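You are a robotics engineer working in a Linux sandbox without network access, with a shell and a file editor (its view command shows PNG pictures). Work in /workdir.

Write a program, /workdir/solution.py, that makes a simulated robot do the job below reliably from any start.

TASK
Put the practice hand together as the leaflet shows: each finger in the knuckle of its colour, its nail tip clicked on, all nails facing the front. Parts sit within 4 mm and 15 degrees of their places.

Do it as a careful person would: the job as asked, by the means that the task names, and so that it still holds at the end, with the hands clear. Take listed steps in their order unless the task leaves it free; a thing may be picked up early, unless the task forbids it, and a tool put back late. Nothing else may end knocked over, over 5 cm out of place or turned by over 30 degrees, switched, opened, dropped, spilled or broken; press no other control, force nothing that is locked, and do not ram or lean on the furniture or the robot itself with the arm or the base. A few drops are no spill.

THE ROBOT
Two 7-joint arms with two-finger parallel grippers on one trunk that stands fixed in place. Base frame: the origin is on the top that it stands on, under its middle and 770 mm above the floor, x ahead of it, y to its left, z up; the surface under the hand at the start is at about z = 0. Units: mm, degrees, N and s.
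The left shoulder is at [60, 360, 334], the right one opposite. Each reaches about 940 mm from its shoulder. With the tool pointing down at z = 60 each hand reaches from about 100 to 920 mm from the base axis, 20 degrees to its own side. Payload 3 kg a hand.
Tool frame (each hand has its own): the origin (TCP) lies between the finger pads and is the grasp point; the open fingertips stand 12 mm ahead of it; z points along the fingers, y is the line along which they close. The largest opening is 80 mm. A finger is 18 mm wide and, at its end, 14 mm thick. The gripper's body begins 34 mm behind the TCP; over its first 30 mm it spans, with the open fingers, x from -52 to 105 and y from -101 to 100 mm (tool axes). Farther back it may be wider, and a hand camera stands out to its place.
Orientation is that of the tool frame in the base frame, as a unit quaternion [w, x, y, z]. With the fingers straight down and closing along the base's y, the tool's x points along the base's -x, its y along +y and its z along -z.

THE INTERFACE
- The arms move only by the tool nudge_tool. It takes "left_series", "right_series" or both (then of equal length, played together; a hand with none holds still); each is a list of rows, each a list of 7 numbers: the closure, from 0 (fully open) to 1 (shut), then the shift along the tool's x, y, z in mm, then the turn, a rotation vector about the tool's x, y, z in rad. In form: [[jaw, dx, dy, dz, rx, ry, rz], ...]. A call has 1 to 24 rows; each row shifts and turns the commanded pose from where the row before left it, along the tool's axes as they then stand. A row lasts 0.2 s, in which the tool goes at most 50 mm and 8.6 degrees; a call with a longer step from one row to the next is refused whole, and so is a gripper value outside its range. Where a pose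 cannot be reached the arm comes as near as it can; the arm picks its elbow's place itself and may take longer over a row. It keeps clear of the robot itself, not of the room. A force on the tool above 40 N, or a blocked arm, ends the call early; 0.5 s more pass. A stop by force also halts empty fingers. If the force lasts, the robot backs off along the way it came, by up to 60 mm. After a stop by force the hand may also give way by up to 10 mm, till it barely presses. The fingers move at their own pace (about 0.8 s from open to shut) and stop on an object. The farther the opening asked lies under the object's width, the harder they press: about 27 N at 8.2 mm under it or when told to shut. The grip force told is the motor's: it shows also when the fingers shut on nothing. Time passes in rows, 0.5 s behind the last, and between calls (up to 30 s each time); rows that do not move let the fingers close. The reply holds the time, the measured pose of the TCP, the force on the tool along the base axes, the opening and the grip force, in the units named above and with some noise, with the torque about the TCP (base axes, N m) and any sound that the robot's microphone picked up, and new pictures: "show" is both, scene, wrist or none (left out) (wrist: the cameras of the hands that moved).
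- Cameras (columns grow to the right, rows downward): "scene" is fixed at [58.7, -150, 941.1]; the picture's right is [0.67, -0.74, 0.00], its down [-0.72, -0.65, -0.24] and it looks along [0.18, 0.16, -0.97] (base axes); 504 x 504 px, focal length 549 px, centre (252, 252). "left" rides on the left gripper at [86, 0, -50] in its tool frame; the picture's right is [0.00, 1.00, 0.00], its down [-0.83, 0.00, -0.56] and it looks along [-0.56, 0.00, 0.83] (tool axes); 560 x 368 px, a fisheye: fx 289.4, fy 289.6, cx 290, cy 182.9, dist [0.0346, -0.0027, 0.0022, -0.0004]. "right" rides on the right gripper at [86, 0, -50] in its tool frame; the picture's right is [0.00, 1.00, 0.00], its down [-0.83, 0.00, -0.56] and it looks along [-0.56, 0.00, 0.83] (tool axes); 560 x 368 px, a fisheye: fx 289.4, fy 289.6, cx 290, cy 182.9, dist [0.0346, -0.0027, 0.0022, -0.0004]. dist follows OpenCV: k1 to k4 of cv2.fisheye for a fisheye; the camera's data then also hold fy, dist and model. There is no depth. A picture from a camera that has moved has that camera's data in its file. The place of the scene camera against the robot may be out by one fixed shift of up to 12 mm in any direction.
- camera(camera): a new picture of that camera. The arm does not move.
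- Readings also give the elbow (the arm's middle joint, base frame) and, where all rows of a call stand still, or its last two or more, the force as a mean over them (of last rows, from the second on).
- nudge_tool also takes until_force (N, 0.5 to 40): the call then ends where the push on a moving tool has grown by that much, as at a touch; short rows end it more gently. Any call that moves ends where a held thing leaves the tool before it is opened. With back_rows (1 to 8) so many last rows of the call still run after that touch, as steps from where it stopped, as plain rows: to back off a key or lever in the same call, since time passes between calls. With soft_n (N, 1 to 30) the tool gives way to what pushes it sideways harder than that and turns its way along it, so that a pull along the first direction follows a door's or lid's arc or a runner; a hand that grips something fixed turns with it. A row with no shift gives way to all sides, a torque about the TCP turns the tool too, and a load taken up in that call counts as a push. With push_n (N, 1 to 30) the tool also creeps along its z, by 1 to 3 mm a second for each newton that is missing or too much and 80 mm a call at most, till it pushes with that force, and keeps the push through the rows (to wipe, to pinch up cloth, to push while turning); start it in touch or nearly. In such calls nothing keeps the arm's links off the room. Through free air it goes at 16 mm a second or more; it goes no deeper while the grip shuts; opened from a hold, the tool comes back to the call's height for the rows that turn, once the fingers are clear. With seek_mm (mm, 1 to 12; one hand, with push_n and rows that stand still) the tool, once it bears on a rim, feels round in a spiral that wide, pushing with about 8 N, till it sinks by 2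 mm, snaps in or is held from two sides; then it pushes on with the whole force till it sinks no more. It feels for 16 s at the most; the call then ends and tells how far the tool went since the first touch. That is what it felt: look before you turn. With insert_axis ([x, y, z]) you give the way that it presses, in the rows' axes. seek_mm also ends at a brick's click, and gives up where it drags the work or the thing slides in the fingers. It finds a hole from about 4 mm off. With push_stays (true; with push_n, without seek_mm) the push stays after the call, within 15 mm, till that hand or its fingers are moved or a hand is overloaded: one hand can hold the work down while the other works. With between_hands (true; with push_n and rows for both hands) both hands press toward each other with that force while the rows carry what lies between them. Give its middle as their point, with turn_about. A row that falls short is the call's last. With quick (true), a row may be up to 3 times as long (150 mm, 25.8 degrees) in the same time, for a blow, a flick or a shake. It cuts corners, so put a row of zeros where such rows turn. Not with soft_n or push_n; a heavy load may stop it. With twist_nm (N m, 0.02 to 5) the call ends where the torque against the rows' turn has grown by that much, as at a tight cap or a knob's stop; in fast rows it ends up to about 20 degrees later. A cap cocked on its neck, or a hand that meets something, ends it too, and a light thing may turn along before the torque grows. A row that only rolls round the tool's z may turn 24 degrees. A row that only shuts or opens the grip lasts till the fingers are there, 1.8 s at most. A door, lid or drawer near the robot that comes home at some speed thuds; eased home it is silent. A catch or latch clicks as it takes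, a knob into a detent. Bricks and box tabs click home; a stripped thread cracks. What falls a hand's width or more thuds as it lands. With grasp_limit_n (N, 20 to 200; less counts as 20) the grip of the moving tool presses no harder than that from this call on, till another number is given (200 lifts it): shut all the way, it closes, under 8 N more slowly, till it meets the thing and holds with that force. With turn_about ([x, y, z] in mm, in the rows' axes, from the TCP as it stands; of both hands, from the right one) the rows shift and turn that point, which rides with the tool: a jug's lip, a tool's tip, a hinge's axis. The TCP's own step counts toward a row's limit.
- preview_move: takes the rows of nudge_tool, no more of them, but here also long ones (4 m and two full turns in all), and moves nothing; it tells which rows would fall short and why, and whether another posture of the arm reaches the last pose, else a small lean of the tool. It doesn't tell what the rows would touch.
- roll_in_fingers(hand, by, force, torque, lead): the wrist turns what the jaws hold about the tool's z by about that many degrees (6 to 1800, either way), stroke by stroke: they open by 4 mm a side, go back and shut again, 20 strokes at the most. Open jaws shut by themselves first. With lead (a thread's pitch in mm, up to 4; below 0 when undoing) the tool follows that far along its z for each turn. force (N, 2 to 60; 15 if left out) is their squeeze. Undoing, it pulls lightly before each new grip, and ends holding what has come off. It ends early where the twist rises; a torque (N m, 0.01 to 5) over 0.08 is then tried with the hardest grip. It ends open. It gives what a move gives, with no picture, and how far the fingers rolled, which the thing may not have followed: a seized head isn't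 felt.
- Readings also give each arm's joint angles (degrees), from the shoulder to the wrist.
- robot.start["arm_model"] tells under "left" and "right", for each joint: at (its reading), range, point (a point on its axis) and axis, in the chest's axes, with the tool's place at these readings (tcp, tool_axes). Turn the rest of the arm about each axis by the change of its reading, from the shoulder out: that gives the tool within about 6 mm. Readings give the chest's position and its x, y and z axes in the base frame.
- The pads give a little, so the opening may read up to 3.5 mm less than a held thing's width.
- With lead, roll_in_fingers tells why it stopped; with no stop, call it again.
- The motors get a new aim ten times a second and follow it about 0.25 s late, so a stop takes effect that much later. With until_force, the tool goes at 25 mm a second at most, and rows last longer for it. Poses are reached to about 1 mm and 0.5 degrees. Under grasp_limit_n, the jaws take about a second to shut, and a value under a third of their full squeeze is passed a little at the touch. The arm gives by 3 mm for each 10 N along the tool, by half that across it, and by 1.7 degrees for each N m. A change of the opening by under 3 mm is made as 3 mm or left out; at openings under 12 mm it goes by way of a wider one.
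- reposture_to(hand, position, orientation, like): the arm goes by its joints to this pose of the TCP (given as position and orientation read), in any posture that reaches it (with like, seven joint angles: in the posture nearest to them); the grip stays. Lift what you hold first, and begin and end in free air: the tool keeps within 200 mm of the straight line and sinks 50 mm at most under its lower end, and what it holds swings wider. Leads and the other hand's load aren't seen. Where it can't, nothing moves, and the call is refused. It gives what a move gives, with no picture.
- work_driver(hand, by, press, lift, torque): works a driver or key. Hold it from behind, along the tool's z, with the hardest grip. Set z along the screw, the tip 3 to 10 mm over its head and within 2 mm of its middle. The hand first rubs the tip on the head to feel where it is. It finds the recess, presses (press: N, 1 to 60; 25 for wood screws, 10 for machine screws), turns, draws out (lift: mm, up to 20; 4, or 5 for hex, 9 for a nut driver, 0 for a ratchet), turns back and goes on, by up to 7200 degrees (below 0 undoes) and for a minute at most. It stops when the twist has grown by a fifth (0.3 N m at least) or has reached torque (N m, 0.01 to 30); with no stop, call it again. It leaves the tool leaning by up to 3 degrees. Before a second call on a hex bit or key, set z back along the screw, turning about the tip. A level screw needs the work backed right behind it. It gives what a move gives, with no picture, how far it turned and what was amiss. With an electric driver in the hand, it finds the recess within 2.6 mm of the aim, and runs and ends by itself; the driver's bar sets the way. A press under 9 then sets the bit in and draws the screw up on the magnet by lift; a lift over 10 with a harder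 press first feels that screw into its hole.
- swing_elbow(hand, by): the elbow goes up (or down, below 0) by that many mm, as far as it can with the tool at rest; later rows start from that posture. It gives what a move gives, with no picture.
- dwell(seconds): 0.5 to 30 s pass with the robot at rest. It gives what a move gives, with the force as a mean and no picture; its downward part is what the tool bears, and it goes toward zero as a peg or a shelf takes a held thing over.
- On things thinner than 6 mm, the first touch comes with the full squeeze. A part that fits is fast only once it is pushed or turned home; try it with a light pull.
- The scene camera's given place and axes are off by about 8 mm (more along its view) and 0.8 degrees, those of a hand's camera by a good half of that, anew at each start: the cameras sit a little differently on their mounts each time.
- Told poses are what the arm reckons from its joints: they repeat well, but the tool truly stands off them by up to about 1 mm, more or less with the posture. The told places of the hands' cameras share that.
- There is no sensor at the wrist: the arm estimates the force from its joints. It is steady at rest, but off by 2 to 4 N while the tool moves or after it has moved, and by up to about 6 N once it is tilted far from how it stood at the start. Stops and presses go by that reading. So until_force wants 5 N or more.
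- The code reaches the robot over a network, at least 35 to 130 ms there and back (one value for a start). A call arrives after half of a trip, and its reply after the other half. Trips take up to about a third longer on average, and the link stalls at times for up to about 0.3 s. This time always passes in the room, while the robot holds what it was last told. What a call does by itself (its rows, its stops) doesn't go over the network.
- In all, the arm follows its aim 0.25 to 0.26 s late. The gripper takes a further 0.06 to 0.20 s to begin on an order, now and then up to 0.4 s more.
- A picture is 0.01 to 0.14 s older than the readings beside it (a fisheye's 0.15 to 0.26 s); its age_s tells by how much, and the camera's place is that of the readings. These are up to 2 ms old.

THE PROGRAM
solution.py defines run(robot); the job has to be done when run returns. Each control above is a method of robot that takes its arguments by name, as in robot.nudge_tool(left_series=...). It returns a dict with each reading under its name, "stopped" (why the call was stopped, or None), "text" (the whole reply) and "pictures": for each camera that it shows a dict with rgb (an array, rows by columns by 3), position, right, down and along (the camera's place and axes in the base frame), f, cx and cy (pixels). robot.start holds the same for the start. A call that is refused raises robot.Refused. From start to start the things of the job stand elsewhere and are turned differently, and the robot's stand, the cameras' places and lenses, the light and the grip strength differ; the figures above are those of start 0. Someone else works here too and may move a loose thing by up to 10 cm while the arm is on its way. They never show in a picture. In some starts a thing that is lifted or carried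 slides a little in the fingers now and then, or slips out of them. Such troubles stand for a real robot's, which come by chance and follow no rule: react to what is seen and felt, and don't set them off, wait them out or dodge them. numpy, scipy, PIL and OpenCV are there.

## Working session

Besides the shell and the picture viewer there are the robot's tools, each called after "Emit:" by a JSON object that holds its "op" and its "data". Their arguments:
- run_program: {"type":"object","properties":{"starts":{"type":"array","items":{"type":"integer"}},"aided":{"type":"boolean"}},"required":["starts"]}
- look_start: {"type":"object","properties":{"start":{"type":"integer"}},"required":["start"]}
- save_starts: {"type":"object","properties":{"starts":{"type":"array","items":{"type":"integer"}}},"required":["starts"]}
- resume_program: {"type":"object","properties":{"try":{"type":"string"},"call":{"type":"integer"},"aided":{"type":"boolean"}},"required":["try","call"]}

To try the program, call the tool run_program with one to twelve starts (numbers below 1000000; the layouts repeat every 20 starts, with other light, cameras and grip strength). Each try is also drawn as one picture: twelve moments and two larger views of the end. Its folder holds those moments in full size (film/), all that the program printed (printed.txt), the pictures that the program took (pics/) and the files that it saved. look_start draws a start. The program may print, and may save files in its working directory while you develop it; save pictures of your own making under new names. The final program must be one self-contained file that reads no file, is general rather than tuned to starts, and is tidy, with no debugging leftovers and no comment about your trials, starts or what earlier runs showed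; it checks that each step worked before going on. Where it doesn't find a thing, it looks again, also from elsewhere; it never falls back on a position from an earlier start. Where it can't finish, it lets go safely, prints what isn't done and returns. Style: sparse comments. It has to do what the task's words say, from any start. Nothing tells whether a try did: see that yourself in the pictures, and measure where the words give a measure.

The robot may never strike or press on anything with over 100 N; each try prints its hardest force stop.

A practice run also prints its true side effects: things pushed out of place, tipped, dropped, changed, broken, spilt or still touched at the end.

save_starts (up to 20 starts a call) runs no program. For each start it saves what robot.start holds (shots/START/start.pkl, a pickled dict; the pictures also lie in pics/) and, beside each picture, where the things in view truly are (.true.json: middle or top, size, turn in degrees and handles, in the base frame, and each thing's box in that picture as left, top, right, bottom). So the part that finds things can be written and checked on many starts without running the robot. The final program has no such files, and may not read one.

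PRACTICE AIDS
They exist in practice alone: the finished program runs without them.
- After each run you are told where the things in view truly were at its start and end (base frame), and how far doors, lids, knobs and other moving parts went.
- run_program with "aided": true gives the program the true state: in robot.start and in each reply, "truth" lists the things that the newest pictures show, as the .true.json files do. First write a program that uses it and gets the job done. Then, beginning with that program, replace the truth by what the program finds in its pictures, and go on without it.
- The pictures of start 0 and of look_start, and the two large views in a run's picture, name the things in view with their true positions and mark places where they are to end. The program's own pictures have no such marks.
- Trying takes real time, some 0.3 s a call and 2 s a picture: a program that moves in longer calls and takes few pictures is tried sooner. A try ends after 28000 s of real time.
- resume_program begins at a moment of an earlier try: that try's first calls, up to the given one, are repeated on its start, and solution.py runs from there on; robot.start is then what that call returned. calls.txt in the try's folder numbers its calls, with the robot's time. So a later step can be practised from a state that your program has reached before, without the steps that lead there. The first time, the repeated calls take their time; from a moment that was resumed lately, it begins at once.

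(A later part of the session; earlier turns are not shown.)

```bash
cd /workdir; cat src/d_arm.py src/e_room.py
```

```text
# Arms: kinematics and moves.

DOWN = turn(Y, 180)
JOINT_MARGIN = np.radians([8, 6, 8, 5, 10, 8, 10])
LINK_RADII = np.array([98, 98, 98, 66, 66, 66, 66, 64, 64, 64, 64, 62, 55, 50, 56, 58, 55, 55, 62.0])
TRUNK_LINKS, FOREARM = 6, 12


class Trouble(Exception):
    """A step did not go as planned."""


class Chain:
    """The joints of one arm. Postures come in rows, many at a time."""

    def __init__(self, start, side):
        model = start["arm_model"][side]
        chest = Pose(start["chest position"], np.array(start["chest axes"]).T)
        self.zero, self.limits = np.radians(model["at"]), np.radians(model["range"])
        self.points, self.axes = chest(model["point"]), unit(model["axis"]) @ chest.R.T
        self.tool = chest @ Pose(model["tcp"], Rotation.from_matrix(np.array(model["tool_axes"]).T).as_matrix())
        self.shoulder = self.points[1]

    def forward(self, q):
        R, t = np.tile(np.eye(3), (len(q), 1, 1)), np.zeros((len(q), 3))
        points, axes = [], []
        for i in range(7):
            points.append(R @ self.points[i] + t)
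            axes.append(R @ self.axes[i])
            R = R @ turns(self.axes[i], q[:, i] - self.zero[i])
            t = points[-1] - R @ self.points[i]
        return R @ self.tool.p + t, R @ self.tool.R, np.stack(points, 1), np.stack(axes, 1)

    def pose(self, q):
        p, R, _, _ = self.forward(q[None])
        return Pose(p[0], R[0])

    def converge(self, pose, q, rounds, elbow=None):
        """Damped least squares from the postures q; tells which of them arrive."""
        q = q.copy()
        for _ in range(rounds):
            p, R, points, axes = self.forward(q)
            error = np.c_[(pose.p - p) / 300, Rotation.from_matrix(pose.R @ R.transpose(0, 2, 1)).as_rotvec()]
            J = np.concatenate([np.cross(axes, p[:, None] - points) / 300, axes], axis=2)
            arrived = np.linalg.norm(error, axis=1) < 2e-3
            if elbow is not None:
                pull = np.cross(axes, points[:, 3:4] - points) * (np.arange(7) < 3)[:, None]
                J, error = np.concatenate([J, pull / 2000], axis=2), np.c_[error, (elbow - points[:, 3]) / 2000]
            elif arrived.all():
                break
            step = np.linalg.solve(J @ J.transpose(0, 2, 1) + 2e-4 * np.eye(7), J @ error[..., None])[..., 0]
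            q += step / np.maximum(1, np.abs(step).max(1, keepdims=True) / 0.4)
            q[:, :6] = np.clip(q[:, :6], self.limits[:6, 0], self.limits[:6, 1])
        return q, arrived

    def slack(self, q):
        return (np.minimum(q - self.limits[:, 0], self.limits[:, 1] - q) - JOINT_MARGIN).min(-1)

    def postures(self, pose):
        """Postures that reach the pose, each with a measure of its awkwardness, best first."""
        reach = pose((0, 0, -207)) - self.shoulder
        side = unit(np.cross(Z, reach))
        up = unit(np.cross(reach, side))
        swing, twist = np.radians(list(itertools.product((0, -20, 20, -40, 40, -60, 60), (0, -100, 100)))).T
        elbow = self.shoulder + 0.4 * reach + 300 * (np.outer(np.cos(swing), up) + np.outer(np.sin(swing), side))
        q = np.tile([np.arctan2(reach[1], reach[0]) * self.axes[0, 2], -0.3, 0, 2.1, 0, 1.1, 0], (len(swing), 1))
        q[:, 4] = twist
        q, arrived = self.converge(pose, self.converge(pose, q, 22, elbow)[0], 8)
        middle = self.limits[6].mean()
        q[:, 6] = (q[:, 6] - middle + np.pi) % (2 * np.pi) - np.pi + middle
        cost = np.abs(swing) + 0.3 * np.abs(q[:, 2]) + 0.3 * np.abs(q[:, 4]) + 4 * np.maximum(0, 0.2 - self.slack(q))
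        found = []
        for i in np.argsort(cost):
            if arrived[i] and self.slack(q[i]) > 0 and all(np.abs(q[i] - other).max() > 0.1 for _, other in found):
                found.append((cost[i], q[i]))
        return found

    def follow(self, q, poses):
        """The postures that straight moves through the poses lead to, or None."""
        path, least = [], min(0, self.slack(q)) - 0.02
        for pose in poses:
            q, arrived = self.converge(pose, q.reshape(1, 7), 8)
            if not arrived[0] or self.slack(q[0]) < least:
                return None
            path.append(q[0])
        return path

    def spheres(self, q):
        """The middles of spheres, with LINK_RADII, that cover the links."""
        p, R, points, axes = (a[0] for a in self.forward(q[None]))
        shoulder, upper, elbow, wrist = points[1:5]
        along = axes[4] * np.sign(axes[4] @ (wrist - elbow))
        inward = axes[5] * -np.sign(shoulder[1])
        return np.array(
            [shoulder - h * Z for h in (294, 244, 199, 110)]
            + [shoulder + s * axes[1] for s in (-58, 58)]
            + [shoulder + f * (upper - shoulder) for f in (0.4, 0.75)]
            + [elbow + s * axes[3] for s in (-55, 55)]
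            + [wrist - d * along + s * inward for d, s in ((370, 0), (270, 0), (180, 45), (90, 75), (0, 75), (0, 0))]
            + [p - d * R[:, 2] for d in (240, 190, 140)])


def backed(pose, distance, way=-Z):
    return pose @ Pose(distance * way)


def between(a, b, step=25.0, degrees=8.0):
    """Poses along the straight move from a to b, ending with b."""
    d = a.step_to(b)
    n = int(np.ceil(max(1e-6, norm(d[:3]) / step, np.degrees(norm(d[3:])) / degrees)))
    return [a.nudged(d * k / n) for k in range(1, n + 1)]


class Arm:
    def __init__(self, robot, side):
        self.robot, self.side = robot, side
        self.chain = Chain(robot.start, side)
        self.load = self.hold = self.first_hold = None
        self.read(robot.start)
        self.aim, self.jaw = self.pose, 1 - self.opening / 80
        self.camera = Camera(robot.start["pictures"][side], self.pose)

    def read(self, reply):
        w, x, y, z = reply[self.side + "_orientation"]
        self.pose = Pose(reply[self.side + "_position"], Rotation.from_quat([x, y, z, w]).as_matrix())
        self.q = np.radians(reply[self.side + "_joint angles"])
        self.opening = reply[self.side + "_opening"]
        self.force = np.array(reply[self.side + "_force"])
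        self.stopped, self.text = reply["stopped"], reply["text"]
        if self.load and (self.opening < self.load.radius or "left the tool" in str(self.stopped)):
            lost, self.load, self.aim = self.load, None, self.pose
            lost.pose = None
            raise Trouble(f"the {lost.name} slipped out")

    @property
    def overhang(self):
        return self.hold(self.load.shape.corners)[:, 2].max() if self.load else 0

    def gripper(self, pose=None, opening=None):
        return Thing("gripper", gripper_shape(round(self.opening if opening is None else opening)), pose or self.pose)

    def tools(self, pose):
        """The gripper and its load, at a pose."""
        return [self.gripper(pose)] + ([self.load.at(pose @ self.hold)] if self.load else [])

    def play(self, rows, **options):
        rows = [[float(np.clip(self.jaw, 0, 1)), *map(float, row)] for row in rows]
        try:
            self.read(self.robot.nudge_tool(**{self.side + "_series": rows}, **options))
        except self.robot.Refused as refusal:
            raise Trouble(f"the {self.side} arm cannot move so: {refusal}")

    def line(self, goal, step=45.0, settle=1, **options):
        """Moves straight to the goal; tells whether it got there without a stop."""
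        poses = [self.aim] + between(self.aim, goal, step) + [goal] * settle
        for i in range(0, len(poses) - 1, 24):
            leg = poses[i:i + 25]
            self.play([a.step_to(b) for a, b in zip(leg, leg[1:])], **options)
            if "lies on the row's line" in self.text:
                way = unit(goal.p - leg[0].p)
                self.aim = Pose(leg[0].p + way * (way @ (self.pose.p - leg[0].p)), goal.R)
                return False
            if self.stopped or "out of reach" in self.text:
                self.aim = self.pose
                return False
            self.aim = leg[-1]
        return True

    def go(self, goal, step=45.0, **options):
        if self.line(goal, step, **options):
            if norm(self.pose.p - goal.p) < 6:
                return
            self.aim = self.pose
        raise Trouble(f"the {self.side} arm was stopped: {self.stopped or 'out of reach'}")

    def line_up(self, goal, distances, point=np.zeros(3), way=-Z):
        """Nears the goal from one way, taking out the sideways miss of a point of the tool. Returns the aim."""
        aim = goal
        for distance in distances:
            self.go(backed(aim, distance, way), 5, settle=0, until_force=15)
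            miss = point - (goal.inv @ self.pose)(point)
            aim = aim @ Pose((miss - way * (way @ miss)) / 2)
            dbg('  step', self.pose.step_to(goal) * (1, 1, 1, 57, 57, 57), miss[:2])
        return aim

    def seek(self, axis):
        """Feels for the hole with a peg that bears on its rim."""
        self.play(np.zeros((2, 6)), push_n=9, seek_mm=2.5, insert_axis=axis.tolist())
        self.aim = self.pose

    def swing(self, q, goal):
        """Moves by the joints, in halves where the whole is refused; tells whether it ends in the posture q."""
        x, y, z, w = Rotation.from_matrix(goal.R).as_quat().tolist()
        dbg('  swing', np.degrees(q).round(), np.degrees(q - self.q).round())
        try:
            self.read(self.robot.reposture_to(hand=self.side, position=goal.p.tolist(), orientation=[w, x, y, z],
                                              like=np.degrees(q).tolist()))
        except self.robot.Refused as refusal:
            dbg('  !refused', np.degrees(q).round(), np.degrees(q - self.q).round())
            if np.abs(q - self.q).max() < 0.25:
                raise Trouble(f"the {self.side} arm cannot move so: {refusal}")
            half = (self.q + q) / 2
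            return self.swing(half, self.chain.pose(half)) and self.swing(q, goal)
        self.aim = self.pose if self.stopped else goal
        if self.stopped:
            raise Trouble(f"the {self.side} arm was stopped: {self.stopped}")
        dbg('  swung' if np.abs(q - self.q).max() < 0.35 else '  !wild', np.degrees(self.q - q).round())
        return np.abs(q - self.q).max() < 0.5

    def jaws(self, opening):
        self.jaw = 1 - opening / 80
        self.play(np.zeros((2, 6)))

    def look(self):
        self.play(np.zeros((1, 6)))
        if norm(self.pose.p - self.aim.p) > 1.5:
            self.aim = self.pose
        return View(self.robot.camera(camera=self.side)["pictures"][self.side], self)



# The room: what stands where, and safe ways through it.

Route = namedtuple("Route", "cost arm q poses last_q")
REST = np.radians([30, -28, -50, 106, 0, 85, -30])
LINK_ROOM, TOOL_ROOM = 25, 10
FREE_SPACE = np.array([770, 700, 900])


def joint_steps(a, b, size):
    return np.linspace(a, b, 2 + int(np.abs((b - a) * (1, 1, 1, 1, 0.6, 0.6, 0.4)).max() / size))[1:]


class Room:
    def __init__(self, robot):
        self.setbacks = 0
        self.arms = [Arm(robot, "left"), Arm(robot, "right")]
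        self.hand = Thing("practice hand", hand_shape())
        self.block = Thing("finger block", plate_shape(20))
        self.board = Thing("nail tip board", plate_shape(12))
        self.pins = Thing("pins", pins_shape())
        self.leaflet = Thing("leaflet", leaflet_shape())
        self.bases = [self.hand, self.block, self.board]
        self.fingers = [Part(digit, False) for digit in DIGITS]
        self.tips = [Part(digit, True) for digit in DIGITS]
        self.parts = self.fingers + self.tips
        self.unseen = {thing: Thing(thing.name, Shape([Piece(OTHER, box(x, y, (0, 265)))], 40), Pose())
                       for thing, x, y in ((self.hand, (190, 420), (-170, 170)),
                                           (self.leaflet, (420, 800), (-420, 420)))}
        self.columns = [Thing("arm", Shape([Piece(OTHER, lathe([(0, 85), (40, 75), (330, 68)]))], 40),
                              shift(*arm.chain.shoulder[:2])) for arm in self.arms]
        self.random = np.random.default_rng(0)
        self.posts = np.array([(5, 0, 50, 70), (40, 0, 120, 35)] + [(12 - 0.18 * z, 0, z, 25) for z in range(130, 900, 30)])

    def other(self, arm):
        return self.arms[arm is self.arms[0]]

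    def whim(self):
        """A random cost that grows with the setbacks, so that a plan that failed is not chosen again and again."""
        return self.setbacks / 2 * self.random.random()

    def things(self, *but):
        """All that is known to stand in the room."""
        names = [t.name for t in (*but, *(arm.load for arm in self.arms)) if t]
        return [t for t in (*self.bases, self.leaflet, *self.parts) if t.pose and t.name not in names]

    def obstacles(self, *but):
        """The known things, and the spaces where tall things that are not found yet may stand."""
        spaces = [space for t, space in self.unseen.items() if t.pose is None and t not in but]
        return self.things(*but) + spaces + ([self.pins] if self.pins.pose and self.board not in but else [])

    def floor(self, point):
        """The height of the table or the base under a point."""
        feet = [(base.shape.pieces[0], base.pose.inv([(*point[:2], 6)])) for base in self.bases]
        return max([0] + [foot.corners[:, 2].max() for foot, below in feet if foot.gap(below)[0] < 0])

    def clearance(self, part):
        return part.lowest - self.floor(part.centre)

    def room_gap(self, tools, things, limit=40.0):
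        """The free distance from grippers and parts to the table and the things."""
        for tool in tools:
            limit = min(limit, tool.lowest)
            for thing in things:
                limit = thing.gap(tool, limit) if limit > 0 else limit
        return limit

    def arm_gap(self, arm, q, other_q):
        """How much more room than it needs an arm in a posture has to the robot itself and the tall things."""
        other = self.other(arm)
        mine, theirs = arm.chain.spheres(q), other.chain.spheres(other_q)
        moving, radii = mine[TRUNK_LINKS:], LINK_RADII[TRUNK_LINKS:]
        balls = np.vstack([np.c_[theirs, LINK_RADII], self.posts])
        avoided = np.vstack([balls + (0, 0, 0, LINK_ROOM - TOOL_ROOM),
                             *(np.r_[part.centre, part.shape.radius] for part in self.parts if part.seated and part.pose)])
        gaps = [(np.linalg.norm(moving[:, None] - avoided[:, :3], axis=2) - radii[:, None] - avoided[:, 3]).min()]
        own = np.linalg.norm(mine[FOREARM:, None] - mine[:TRUNK_LINKS], axis=2) - LINK_RADII[:TRUNK_LINKS]
        gaps.append((own.min(1) - LINK_RADII[FOREARM:]).min() - LINK_ROOM + TOOL_ROOM)
        balls = np.vstack([balls, np.c_[mine, LINK_RADII][:TRUNK_LINKS + 2]])
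        gripper = arm.gripper(arm.chain.pose(q), 40)
        gaps.append((gripper.shape.tree.query(gripper.pose.inv(balls[:, :3]))[0] - balls[:, 3]).min())
        reach = np.vstack([np.abs(moving) + radii[:, None], np.abs(gripper.pose(gripper.shape.corners))])
        gaps += [(FREE_SPACE - reach).min(), (moving[:, 2] - radii).min(), gripper.pose.p[0] - 80]
        for thing in [other.gripper(other.chain.pose(other_q), 40)] + self.obstacles(self.block, self.board, *self.parts):
            gaps.append((thing.shape.gap(thing.pose.inv(moving)) - radii).min())
        return min(gaps) - TOOL_ROOM

    def route(self, arm, poses, other_q=REST):
        """The best posture from which the arm can pass through the poses, given the other arm's posture."""
        way = [p for a, b in zip(poses[::-1], poses[-2::-1]) for p in between(a, b, 50, 15)]
        best = None
        for cost, q in arm.chain.postures(poses[-1])[:8]:
            if best and best.cost < cost:
                break
            gap = self.arm_gap(arm, q, other_q)
            path = arm.chain.follow(q, way) if gap > 0 else None
            if path is not None:
                gap = min([gap] + [self.arm_gap(arm, step, other_q) for step in path[::-2]])
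                cost += max(0, 1 - gap / 25) + self.whim()
                if gap > 0 and (not best or cost < best.cost):
                    best = Route(cost, arm, ([q] + path)[-1], poses, q)
        return best

    def raised(self, pose, below, way=Z):
        """The pose moved one way till the gripper, and what hangs below it, clear all that stands on the table."""
        tops = [t.pose(t.shape.corners)[:, 2].max() for t in self.obstacles(self.leaflet)]
        lowest = min(pose(gripper_shape(40).corners)[:, 2].min(), pose((0, 0, below))[2])
        return Pose(pose.p + way / way[2] * max(0, max(tops) + 30 - lowest), pose.R)

    def checker(self, arm, margin, *ends):
        """A test whether postures keep the margin, or as much of it as the arm has now and at the ends."""
        def gaps(q):
            tools = arm.tools(arm.chain.pose(q))
            return np.array([self.arm_gap(arm, q, other.q), self.room_gap(tools, things, margin) - margin])

        other = self.other(arm)
        things = self.obstacles() + other.tools(other.pose)
        least = np.min([(0, 0), *map(gaps, (arm.q, *ends))], axis=0) - 1
        return lambda postures: all((gaps(q) >= least).all() for q in postures)

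    def travel(self, route):
        """Brings the arm to the first pose of a route, in the route's posture."""
        arm, goal = route.arm, route.poses[0]
        path = arm.chain.follow(arm.q, between(arm.aim, goal, 20, 5))
        if path and np.abs(path[-1] - route.q).max() < 0.15 and self.checker(arm, 28, path[-1])(path):
            return arm.go(goal)
        self.rise(arm)
        for _ in range(4):
            way = self.joint_path(arm, route.q)
            steps = [q for a, b in zip(way, way[1:]) for q in joint_steps(a, b, 0.7)]
            if all(arm.swing(q, arm.chain.pose(q)) for q in steps[:-1]) and arm.swing(route.q, goal):
                return
        raise Trouble(f"the {arm.side} arm does not take the posture asked")

    def rise(self, arm):
        """Lifts the tool over all that stands on the table, as far as the arm has room."""
        is_clear = self.checker(arm, 10)
        for pose in between(arm.aim, self.raised(arm.aim, arm.overhang), 30)[::-1]:
            path = arm.chain.follow(arm.q, between(arm.aim, pose))
            if norm(pose.p - arm.aim.p) > 5 and path and is_clear(path):
                return arm.go(pose, settle=0)

    def joint_path(self, arm, goal):
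        """Postures from the present one to the goal: the direct way, else the shortest of a few detours."""
        def joined(a, b):
            return is_clear(joint_steps(a, b, 0.05))

        def shortened(way):
            skip = next(i for i in range(len(way) - 1, 0, -1) if i == 1 or joined(way[0], way[i]))
            return way[:1] + (shortened(way[skip:]) if skip < len(way) - 1 else way[skip:])

        def length(way):
            steps = np.vstack([way[0], *(joint_steps(a, b, 0.1) for a, b in zip(way, way[1:]))])
            return np.linalg.norm(np.diff(np.c_[steps, arm.chain.forward(steps)[0] / 150], axis=0), axis=1).sum()

        for margin in (20, 10):
            is_clear = self.checker(arm, margin, goal)
            if joined(arm.q, goal):
                return [arm.q, goal]
            ways = [shortened(way) for way in itertools.islice(self.detours(arm, goal, joined), 5)]
            if ways:
                return min(ways, key=length)
        raise Trouble(f"the {arm.side} arm finds no clear way")

    def detours(self, arm, goal, joined):
        """Grows ways at random from the present posture and from the goal; yields those that meet."""
        trees = [[arm.q]], [[goal]]
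        for attempt in range(400):
            mine, theirs = trees[attempt % 2], trees[1 - attempt % 2]
            way = mine[self.random.integers(len(mine))]
            if attempt % 6 < 4:
                pose = arm.chain.pose(way[-1])
                pose.p += np.maximum(70 * Z + min(5 * attempt, 80) * self.random.normal(size=3), (-200, -200, 0))
                q = arm.chain.converge(pose, way[-1][None], 12)[0][0]
            else:
                q = np.where(self.random.random(7) < 0.5, way[-1], REST if attempt % 12 > 9 else theirs[0][0])
            if arm.chain.slack(q) > -0.05 and joined(way[-1], q):
                mine.append(way + [q])
                rest = next((rest for rest in [theirs[0], theirs[-1]][:len(theirs)] if joined(q, rest[-1])), None)
                if rest:
                    yield (way + [q] + rest[::-1])[::-1 if attempt % 2 else 1]

    def park(self, arm):
        if np.abs(arm.q - REST).max() > 0.2:
            self.travel(Route(0, arm, REST, [arm.chain.pose(REST)], REST))

    def park_both(self):
        for arm in self.arms:
            try:
                self.park(arm)
            except Trouble as trouble:
                print(trouble)

    def take_over(self, route):
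        """Parks the other arm and travels."""
        self.park(self.other(route.arm))
        self.travel(route)
```

```bash
cd /workdir; cat src/f_plan.py; cat dev/replay.py dev/dbg.py dev/build.sh dev/t104.py dev/t105.py
```

```text
# Planning: where to look from, how to take hold and where to hand over.

Grasp = namedtuple("Grasp", "cost pose opening")
Pick = namedtuple("Pick", "cost route grasp")
Handover = namedtuple("Handover", "cost giving taking grasp")
HOVER, JAW_ROOM, STAGGER = 36.0, 12.0, 23.5


def axial_grasps(part, height):
    """Grasps that take a part from its top, closing about front to back. The camera should see a tip's nail."""
    def grasp(side, skew, lean):
        cost = ((skew - 24) / 30) ** 2 if part.is_tip else (skew / 40) ** 2
        cost += 0.04 * abs(fan) * (side * fan < 0) + abs(lean) / 10
        pose = shift(z=height) @ turn(Z, 90 + side * (90 - skew)) @ DOWN @ turn(Y, side * lean)
        return Grasp(cost, pose, 2 * part.radius + JAW_ROOM)

    fan = part.digit.fan
    leans = (0, 15 * np.sign(fan)) if abs(fan) > 20 else (0,)
    return sorted(itertools.starmap(grasp, itertools.product((-1, 1), (0, 18, -18, 36, -36), leans)),
                  key=lambda grasp: grasp.cost)


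def from_above(part, height, opening, skew, lean, roll=0, aside=0):
    """A tool pose on a lying part; unskewed, it closes across the part with the camera toward its foot."""
    down = -part.pose.R[2]
    across = unit(np.cross(Z, down))
    pose = Pose(height * Z + aside * across[1] * across, np.c_[np.cross(across, down), across, down])
    pose = pose @ turn(Z, skew) @ turn(Y, lean) @ turn(X, roll)
    fingertips = pose(box((-9.5, 9.5), (-opening / 2 - 14.5, opening / 2 + 14.5), (11.5,)))
    lift = ((fingertips @ down).max() - (part.shape.corners @ down).max() + 2) / (pose.R[:, 2] @ down)
    return backed(pose, max(0, lift)) if lift < 9 else None


def cross_grasps(part):
    """Grasps on a lying part that leave its top free for the other gripper."""
    opening = 2 * part.radius + JAW_ROOM
    ways = [(0, -12, 0), (0, 0, 0.3), (0, -22, 0.3), (180, 12, 0.3), (180, 22, 0.5)]
    grasps = [Grasp(cost + abs(roll) / 15, from_above(part, part.top_hold - STAGGER - abs(lean) / 10, opening,
                                                      skew, lean, roll), opening)
              for skew, lean, cost in ways for roll in (0, 6, -6)]
    return [grasp for grasp in grasps if grasp.pose]


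def moving_grasps(part):
    """Grasps that only serve to move a part: from any side, leaning, askew, or by the ends of a short one."""
    if part.standing:
        return [Grasp(abs(lean) / 30, shift(z=part.deep_hold) @ turn(Z, yaw) @ DOWN @ turn(Y, lean),
                      2 * part.radius + JAW_ROOM) for yaw in range(0, 360, 30) for lean in (0, 15, -15, 30, -30)]
    ways = [(skew, part.length / 2 + off * (part.length / 2 + 3), 0, 2 * part.radius + JAW_ROOM + 0.5 * abs(skew),
             abs(skew) / 30 + abs(off)) for skew in (0, 15, -15, 30, -30) for off in (0, -0.6, 0.6, -1, 1)]
    ends, toward_nail = part.shape.corners[:, 2], -0.45 * part.radius * part.is_tip
    if np.ptp(ends) < 62:
        ways += [(90 + skew, part.shape.centre[2], toward_nail, np.ptp(ends) + JAW_ROOM, 0.5 + abs(skew) / 20)
                 for skew in (0, 12, -12)]
    grasps = [Grasp(cost + abs(lean) / 30, from_above(part, height, opening, skew + flip, lean, aside=aside), opening)
              for skew, height, aside, opening, cost in ways for flip in (0, 180) for lean in range(-32, 33, 8)]
    return sorted((grasp for grasp in grasps if grasp.pose), key=lambda grasp: grasp.cost)


def cheapest(options):
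    return min(filter(None, options), key=lambda option: option[0], default=None)


class Planner(Room):
    def hidden(self, eye, points, things):
        """The share of the points that things hide from an eye."""
        rays, distance = unit(points - eye), np.linalg.norm(points - eye, axis=1)
        hits = [piece.hit(t.pose.inv(eye), rays @ t.pose.R) for t in things for piece in t.shape.pieces]
        return np.mean(np.min(hits + [distance], axis=0) < distance - 2)

    def viewpoints(self, target, distance, arms=None, across=np.zeros(3)):
        """Routes on which free arms look at a target from two sides, if possible across a direction."""
        options = []
        for arm, yaw in itertools.product([arm for arm in arms or self.arms if not arm.load], range(0, 360, 30)):
            for farther, pitch in ((0, 15), (0, 0), (30, 15), (30, 0), (60, 0)):
                axes = turn(Z, yaw) @ DOWN @ turn(Y, pitch)
                pose = Pose(target - axes(arm.camera.pose((0, 0, distance + farther))), axes.R)
                if self.room_gap(arm.tools(pose), self.obstacles(), 30) >= 30:
                    route = self.route(arm, [pose])
                    if route:
                        hidden = self.hidden(pose(arm.camera.pose.p), target + SIDES[::9] * 8, self.things(*self.parts))
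                        cost = route.cost + 2 * hidden + 3 * (pose.R[:, 0] @ across) ** 2 + farther / 20 + self.whim()
                        options.append((cost, yaw, route))
                        break
        chosen = []
        for _, yaw, route in sorted(options, key=lambda option: option[0]):
            if len(chosen) < 2 and all(abs((yaw - other + 180) % 360 - 180) > 80 for other, _ in chosen):
                chosen.append((yaw, route))
        return sorted((route for _, route in chosen), key=lambda route: (route.arm.side, route.q[6]))

    def approach(self, arm, part, pose, grasp, hover):
        """A route down to a part at a pose, with the jaws opened round it."""
        def gap(poses):
            return self.room_gap([arm.gripper(p, grasp.opening) for p in poses], self.obstacles(part), 8)

        tool = pose @ grasp.pose
        low, below = backed(tool, hover), grasp.pose.inv(part.shape.corners)[:, 2].max()
        tightest = gap([tool, backed(tool, hover / 2), low])
        if tightest < 0.5 or not self.route(arm, [low, tool]):
            return None
        entries = [self.raised(low, below), self.raised(low, below, -tool.R[:, 2]), Pose(low.p + 50 * Z, low.R),
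                   backed(low, 40)]
        for cost, high in zip((0, 0, 0.6, 1), entries):
            route = gap(between(low, high)) > min(7, tightest) and self.route(arm, [high, low, tool])
            if route:
                return route._replace(cost=route.cost + cost + (8 - tightest) / 8 + self.whim())

    def picks(self, part, grasps):
        """All ways to pick up a part with these grasps, cheapest first."""
        routes = [(self.approach(arm, part, part.pose, grasp, HOVER), grasp) for grasp in grasps for arm in self.arms]
        return sorted((Pick(route.cost + grasp.cost, route, grasp) for route, grasp in routes if route),
                      key=lambda pick: pick.cost)

    def place_route(self, arm, part, grasp):
        seat = self.hand.pose @ part.seat
        route = self.approach(arm, part, seat, grasp, part.travel + 20)
        if route:
            mouth = seat(lathe([(1 + TOP_PEG * part.is_tip, 6)], 8))
            eye = (seat @ shift(z=part.travel + 5) @ grasp.pose)(arm.camera.pose.p)
            return route._replace(cost=route.cost + 3 * self.hidden(eye, mouth, self.things(part)))

    def plan(self, part):
        return self.plan_standing(part) if part.standing else self.plan_lying(part)

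    def plan_standing(self, part):
        """The best pick after which the same arm can put a standing part in."""
        best = None
        for pick in self.picks(part, axial_grasps(part, part.deep_hold)):
            place = (not best or pick.cost < best.cost) and self.place_route(pick.route.arm, part, pick.grasp)
            if place:
                best = cheapest([best, pick._replace(cost=pick.cost + place.cost)])
        return best

    def plan_lying(self, part):
        """The best pick of a lying part after which the other arm can take it over."""
        def first(arm):
            for pick in [pick for pick in picks if pick.route.arm is arm][:4]:
                handover = self.plan_handover(arm, part, pick.grasp.pose.inv)
                if handover:
                    return pick._replace(cost=pick.cost + handover.cost)

        picks = self.picks(part, cross_grasps(part))
        return cheapest(map(first, self.arms))

    def plan_handover(self, giver, part, hold):
        """Where the other arm takes a part by its top out of the giver's grasp."""
        taker, holding = self.other(giver), giver.gripper(hold.inv, 2 * part.radius)
        grasps = []
        for grasp in axial_grasps(part, part.top_hold):
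            gap = min(holding.gap(taker.gripper(backed(grasp.pose, d), grasp.opening), 3) for d in (0, 20))
            place = gap > 0.8 and self.place_route(taker, part, grasp)
            if place:
                grasps.append(grasp._replace(cost=grasp.cost + place.cost + (3 - gap) / 3))
        grasps.sort(key=lambda grasp: grasp.cost)
        side, back = np.sign(giver.chain.shoulder[1]), -hold.inv.R[:, 2]
        giver_up = turn(Z, -90 - np.degrees(np.arctan2(back[1], back[0])))
        meetings = [(abs(tilt - 45) / 40 + abs(heading) / 50 + abs(spin) / 50 + abs(x - 400) / 200 + z / 300 - 0.9,
                     shift(x, 0, z) @ turn(Z, 90 * (1 + side) + heading) @ turn(X, -tilt) @ turn(Z, spin) @ giver_up)
                    for tilt in (45, 25, 65) for heading in (0, 35, -35) for spin in (0, 35, -35)
                    for x in (330, 400, 470) for z in (270, 330)]
        best = None
        for cost, place in sorted(meetings, key=lambda meeting: meeting[0]):
            if not grasps or best and best.cost < cost + grasps[0].cost + 1:
                break
            tool = place @ hold.inv
            if self.room_gap([giver.gripper(tool, 40), part.at(place)], self.obstacles(part), 25) < 25:
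                continue
            giving = self.route(giver, [backed(tool, 50), tool])
            for grasp in grasps[:4] if giving else []:
                tool = place @ grasp.pose
                if self.room_gap([taker.gripper(tool, 40)], self.obstacles(part), 25) >= 25:
                    taking = self.route(taker, [backed(tool, 90), backed(tool, HOVER), tool], giving.last_q)
                    if taking and self.arm_gap(giver, giving.q, taking.last_q) > 0:
                        total = cost + grasp.cost + giving.cost + taking.cost + self.whim()
                        best = cheapest([best, Handover(total, giving, taking, grasp)])
        return best

    def clearings(self, arm, part, grasp):
        """Routes on which an arm can set a part down in the open: upright if held by its top, else lying."""
        def drop(pose):
            return max(0, part.at(pose).lowest - arm.gripper(pose @ grasp.pose, grasp.opening).lowest + 1)

        held = DOWN @ grasp.pose.inv
        level = Z if held.R[2, 2] > 0.8 else unit(held.R[:, 2] * (1, 1, 0))
        held = Pose(R=Rotation.align_vectors([level], [held.R[:, 2]])[0].as_matrix()) @ held
        pose = min((turn(level, roll) @ held for roll in sorted(range(-32, 33, 8), key=abs)), key=drop)
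        pose = shift(*-pose(part.shape.centre)[:2], 0.5 + drop(pose) - part.at(pose).lowest) @ pose
        grid = np.array([(x, y, 10) for x in range(260, 480, 30) for y in range(-330, 331, 30)], float)
        room = np.min([t.shape.tree.query(t.pose.inv(grid))[0] - 60 * (t in (self.hand, self.leaflet))
                       for t in self.things(part)], axis=0)
        for spot in grid[np.argsort(-np.minimum(room, 70) + np.abs(grid[:, 1]) / 50)[:12]]:
            for heading in self.random.permutation(range(0, 360, 45)):
                route = self.approach(arm, part, shift(*spot[:2]) @ turn(Z, heading) @ pose, grasp, HOVER)
                if route:
                    yield route

    def plan_shove(self, part):
        """A route on which shut jaws push a lying part to where it can be gripped, if possible by its foot."""
        axis = unit(part.pose.R[:, 2] * (1, 1, 0))
        for side in sorted(range(-135, 181, 45), key=lambda side: abs(side) / 150 + side % 90 / 45 + self.whim()):
            way = turn(Z, side)(axis)
            for distance in (20, 40, 70, 100):
                passed = [part.at(shift(*d * way[:2], 1.5) @ part.pose) for d in range(10, distance + 1, 10)]
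                route = self.room_gap(passed, self.obstacles(part), 1) > -1 and self.push_route(part, way, distance)
                if not route:
                    break
                end = part.at(shift(z=-self.clearance(passed[-1])) @ passed[-1].pose)
                if self.picks(end, moving_grasps(end)[::5]):
                    return route

    def push_route(self, part, way, distance):
        """A route that pushes a part some distance one way: low, or sideways from over the edge of a base."""
        corners, across = part.pose(part.shape.corners), np.cross(Z, way)
        heights = [self.floor(part.centre) + 2]
        if abs(way @ part.pose.R[:, 2]) < 0.8:
            heights += [z for z in (13.5, 15.5) if heights[0] < z < corners[:, 2].max() - 2]
        for height, yaw, lean, quarter in itertools.product(heights, (0, 30, -30), (0, 15, -15, 30, -30), range(4)):
            axes = Pose(R=np.c_[way, across, Z]) @ turn(Z, 90 * quarter + yaw) @ DOWN @ turn(Y, lean)
            fingertips = axes(box((-9.5, 9.5), (-14.5, 14.5), (-8.5, 11.5)))
            behind = (way * ((corners @ way).min() - (fingertips @ way).max() - 4) + across * (across @ part.centre)
                      + Z * (height - fingertips[:, 2].min()))
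            for aside in (0, 5, -5):
                start, end = (Pose(behind + aside * across + d * way, axes.R) for d in (0, distance + 4))
                grippers = [self.arms[0].gripper(p, 0) for p in (start, *between(start, end, 15), backed(end, HOVER))]
                if self.room_gap(grippers, self.obstacles(part), 1) > 0.5:
                    downs = [self.approach(arm, part, start, Grasp(0, Pose(), 0), HOVER) for arm in self.arms]
                    route = cheapest(self.route(down.arm, [*down.poses, end, backed(end, HOVER)]) for down in downs if down)
                    if route:
                        return route
                    break
from lib import *
class Run:
    def __init__(s,name):
        s.dir=glob.glob(f'/workdir/runs/{name}*')[0]; s.D=pickle.load(open(s.dir+'/data.pkl','rb'))
        r=Rb(); r.start=s.D['start']; s.job=Job(r); s.shots=s.D['shots']
    def all(s): j=s.job; return [*j.bases,j.leaflet,*j.parts]
    def by(s,n): return [t for t in s.all() if t.name==n][0]
    def world(s,W):
        j=s.job
        for t in s.all():
            t.pose=Pose(*W['things'][t.name]) if t.name in W['things'] else None
            if t in j.parts: t.seated=t.name in W['seated']
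        for a,w in zip(j.arms,W['arms']):
            a.camera.pose=Pose(*w['cam']); a.q=w['q']; a.pose=a.aim=Pose(*w['pose']); a.opening=w['opening']
            a.load=w['load'] and s.by(w['load']); a.hold=w['hold'] and Pose(*w['hold']); a.first_hold=w.get('first') and Pose(*w['first'])
    def view(s,d):
        v=View.__new__(View); arm=s.job.arms[d['side']=='right']; v.camera=arm.camera; v.rgb=d['rgb']; v.cells=d['cells']; v.arm=arm
        v.pose=v.told=Pose(*d['pose']); v.contrast=v.rgb.astype(np.float32)@OPPONENT.T
        v.carried=[arm.gripper(Pose(p,R),d['opening'] if i==0 else 18) if n=='gripper' else s.by(n).at(Pose(p,R)) for i,(n,p,R,_) in enumerate(d['carried'])]
        return v
    def shot(s,k):
        S=s.shots[k]; s.world(S['world']); return S['name'] and s.by(S['name']),[s.view(d) for d in S['views']]


import pickle, time, traceback
np.set_printoptions(suppress=True, precision=2, linewidth=220)
FROM = None
_LOG = open('log.txt', 'w'); _SHOTS = []; _T0 = time.time(); _STATE = {'calls': 0, 'clock': 0, 'truth': {}, 'job': None}


def _overlay(v, things, centre, half=60, zoom=3):
    c = np.round(v.project(centre)).astype(int)
    M = np.array([[zoom, 0, -zoom * (c[0] - half)], [0, zoom, -zoom * (c[1] - half)]], float)
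    im = cv2.warpAffine(np.ascontiguousarray(v.rgb[..., ::-1]), M, (2 * half * zoom,) * 2, flags=cv2.INTER_CUBIC)
    for t in things:
        o = v.outline(t, [x for x in _STATE['job'].things() if x.name != t.name])
        for u in o.pixels if o else []:
            x, y = np.round(M @ np.r_[u, 1]).astype(int)
            if 0 <= x < im.shape[1] and 0 <= y < im.shape[0]: im[y, x] = (255, 255, 0)
    return im[::-1, ::-1].copy()


def _pv(v): return dict(rgb=v.rgb, cells=v.cells, pose=(v.pose.p, v.pose.R), side=[a.side for a in _STATE['job'].arms if a.camera is v.camera][0],
                        carried=[(t.name, t.pose.p, t.pose.R, getattr(t, 'opening', None)) for t in v.carried], opening=v.opening)


def _world():
    j = _STATE['job']
    return dict(things={t.name: (t.pose.p, t.pose.R) for t in (*j.bases, j.leaflet, *j.parts) if t.pose is not None},
                seated=[p.name for p in j.parts if p.seated],
                arms=[dict(cam=(a.camera.pose.p, a.camera.pose.R), q=a.q, pose=(a.pose.p, a.pose.R), aim=(a.aim.p, a.aim.R), jaw=a.jaw, wood=list(a.camera.wood), opening=a.opening, load=a.load and a.load.name,
                           hold=a.hold and (a.hold.p, a.hold.R), first=a.first_hold and (a.first_hold.p, a.first_hold.R)) for a in j.arms])


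def dbg(tag, *args):
    out = []
    thing = next((a for a in args if isinstance(a, Thing)), None)
    views = next((a for a in args if isinstance(a, list) and a and isinstance(a[0], View)), None)
    for a in args:
        if isinstance(a, Thing): out.append(a.name)
        elif isinstance(a, (float, np.floating)): out.append('%.2f' % a)
        elif a is views or isinstance(a, Room): pass
        else: out.append(str(a)[:200])
    n = ''
    if views or tag == 'trouble':
        n = '#%d' % len(_SHOTS)
        _SHOTS.append(dict(tag=tag, name=thing and thing.name, views=[_pv(v) for v in views or []], world=_world()))
        if thing:
            c = thing.pose((0, 0, 125)) if thing is _STATE['job'].hand else thing.centre
            cv2.imwrite('s%03d_%s.jpg' % (len(_SHOTS) - 1, tag), _overlay(views[-1], [thing], c, 90 if thing is _STATE['job'].hand else 75, 2 if thing is _STATE['job'].hand else 3))
    if tag == 'trouble':
        import sys
        out.append(str(sys.exc_info()[1]) + ' @ ' + ' '.join('%s:%d' % (f.name, f.lineno) for f in traceback.extract_tb(sys.exc_info()[2])))
        _STATE['troubles'] = _STATE.get('troubles', 0) + 1
    if tag == 'survey':
        j = _STATE['job']
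        out += ['\n     %s %s z%.2f yaw%.0f' % (t.name, t.centre.round(1), t.pose.R[2, 2], np.degrees(np.arctan2(t.pose.R[1, 0], t.pose.R[0, 0]))) for t in j.things()]
    print('c%d t%.0f r%.0f %s%s' % (_STATE['calls'], _STATE['clock'], time.time() - _T0, tag, n), *out, file=_LOG, flush=True)
    if tag == 'trouble' and _STATE['troubles'] >= _STATE.get('strict', 5): raise SystemExit


class _Spy:
    def __init__(s, robot):
        s._r = robot; s.start = robot.start; s.Refused = robot.Refused

    def __getattr__(s, k):
        f = getattr(s._r, k)

        def call(**kw):
            o = f(**kw); _STATE['calls'] += 1; _STATE['clock'] = o.get('clock', _STATE['clock'])
            if o.get('stopped') and 'as much as was asked' not in o['stopped'] or 'heard' in o['text'] or 'out of reach' in o['text']:
                dbg('  !' + k, o['stopped'], [l for l in o['text'].split('\n') if 'heard' in l or 'reach' in l])
            return o
        return call


_view_init = View.__init__
def _vi(self, picture, arm):
    _view_init(self, picture, arm); self.opening = arm.opening
View.__init__ = _vi


def run(robot):
    job = _STATE['job'] = RESUME(robot, *FROM) if FROM else Job(_Spy(robot))
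    try:
        SETUP(job)
        job.work()
    except SystemExit:
        print('too many troubles')
    except Exception:
        print(traceback.format_exc()[-900:])
    finally:
        dbg('end')
        pickle.dump(dict(shots=_SHOTS, world=_world(), start={k: v for k, v in job.arms[0].robot.start.items() if k != 'truth'}), open('data.pkl', 'wb'))


def SETUP(job):
    pass


def RESUME(robot, name, shot):
    """Dev only: a job in the state of a shot of an earlier run."""
    import glob
    D = pickle.load(open(glob.glob('/workdir/runs/%s*' % name)[0] + '/data.pkl', 'rb'))
    now = robot.start
    spy = _Spy(robot); spy.start = D['start']
    job = _STATE['job'] = Job(spy)
    W = D['shots'][shot]['world']
    things = {t.name: t for t in (*job.bases, job.leaflet, *job.parts)}
    for n, t in things.items():
        t.pose = Pose(*W['things'][n]) if n in W['things'] else None
        if t in job.parts: t.seated = n in W['seated']
    for a, w in zip(job.arms, W['arms']):
        a.camera.pose = Pose(*w['cam']); a.read(now); a.aim = Pose(*w['aim']) if 'aim' in w and norm(w['pose'][0] - a.pose.p) < 0.3 else a.pose
        a.camera.wood = list(w.get('wood', []))
        a.load = w['load'] and things[w['load']]; a.hold = w['hold'] and Pose(*w['hold']); a.first_hold = w.get('first') and Pose(*w['first'])
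        a.jaw = w.get('jaw', 1 if a.load else 1 - a.opening / 80)
    return job
#!/bin/sh
cd /workdir; cat src/*.py "$@" > solution.py
from replay import *
n=sys.argv[1]; r=Run(n); j=r.job; ims=[]
for k in map(int,sys.argv[3:]):
    p,views=r.shot(k); v=views[-1]; arm=v.arm
    h=v.pose.inv@p.pose
    print(k,h.p,h.R[:,2],-h.R[:,1])
    ims.append(label(overlay(v,[p],p.centre,int(sys.argv[2]),400/2/int(sys.argv[2]),[t for t in j.things(p)]),'%d'%k))
mont(ims,'/workdir/v/a.png',3)
from replay import *
import re
res=[]
for d in sorted(glob.glob('/workdir/runs/042*')+glob.glob('/workdir/runs/038*')+glob.glob('/workdir/runs/034*')):
    n=d.split('/')[-1]; r=Run(n); j=r.job
    L=open(d+'/log.txt').read().split('\n'); good=[]; last=None
    for l in L:
        m=re.search(r'load#(\d+) .*nail tip',l)
        if m: last=int(m[1])
        if ' down ' in l and 'set down' not in l and last:
            good.append((last,'True' in l)); last=None
    for k,ok in good:
        p,views=r.shot(k); v=views[-1]; sights=[Sight(v,j.things(p))]
        spins=np.arange(-30,31,3); sc,sh=agreement(p.shape,*stacked([p.pose@turn(Z,s) for s in spins]),sights)
        c=sh[:,p.digit.colour]; h=v.pose.inv@p.pose
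        res.append((n[-2:],k,p.name[:5],ok,np.degrees(np.arcsin(-h.R[0,1])).round(),spins[sc.argmax()],spins[(c+sh[:,SKIN]).argmax()],c[10].round(2),c.max().round(2),(c+sh[:,SKIN]).max()-(c+sh[:,SKIN])[10]))
ok=[x for x in res if x[3]]
print(len(ok),'agreement argmax',np.percentile([x[5] for x in ok],[2,10,25,50,75,90,98]),'share argmax',np.percentile([x[6] for x in ok],[2,10,25,50,75,90,98]))
print('gain',np.percentile([x[9] for x in ok],[50,75,90,98]).round(2),'share',np.percentile([x[7] for x in ok],[2,10,50]))
print('skews',np.unique([round(x[4]/18)*18 for x in ok],return_counts=True))
for x in res:
    if not x[3] or x[9]>0.15: print(*x[:9],'%.2f'%x[9])
```

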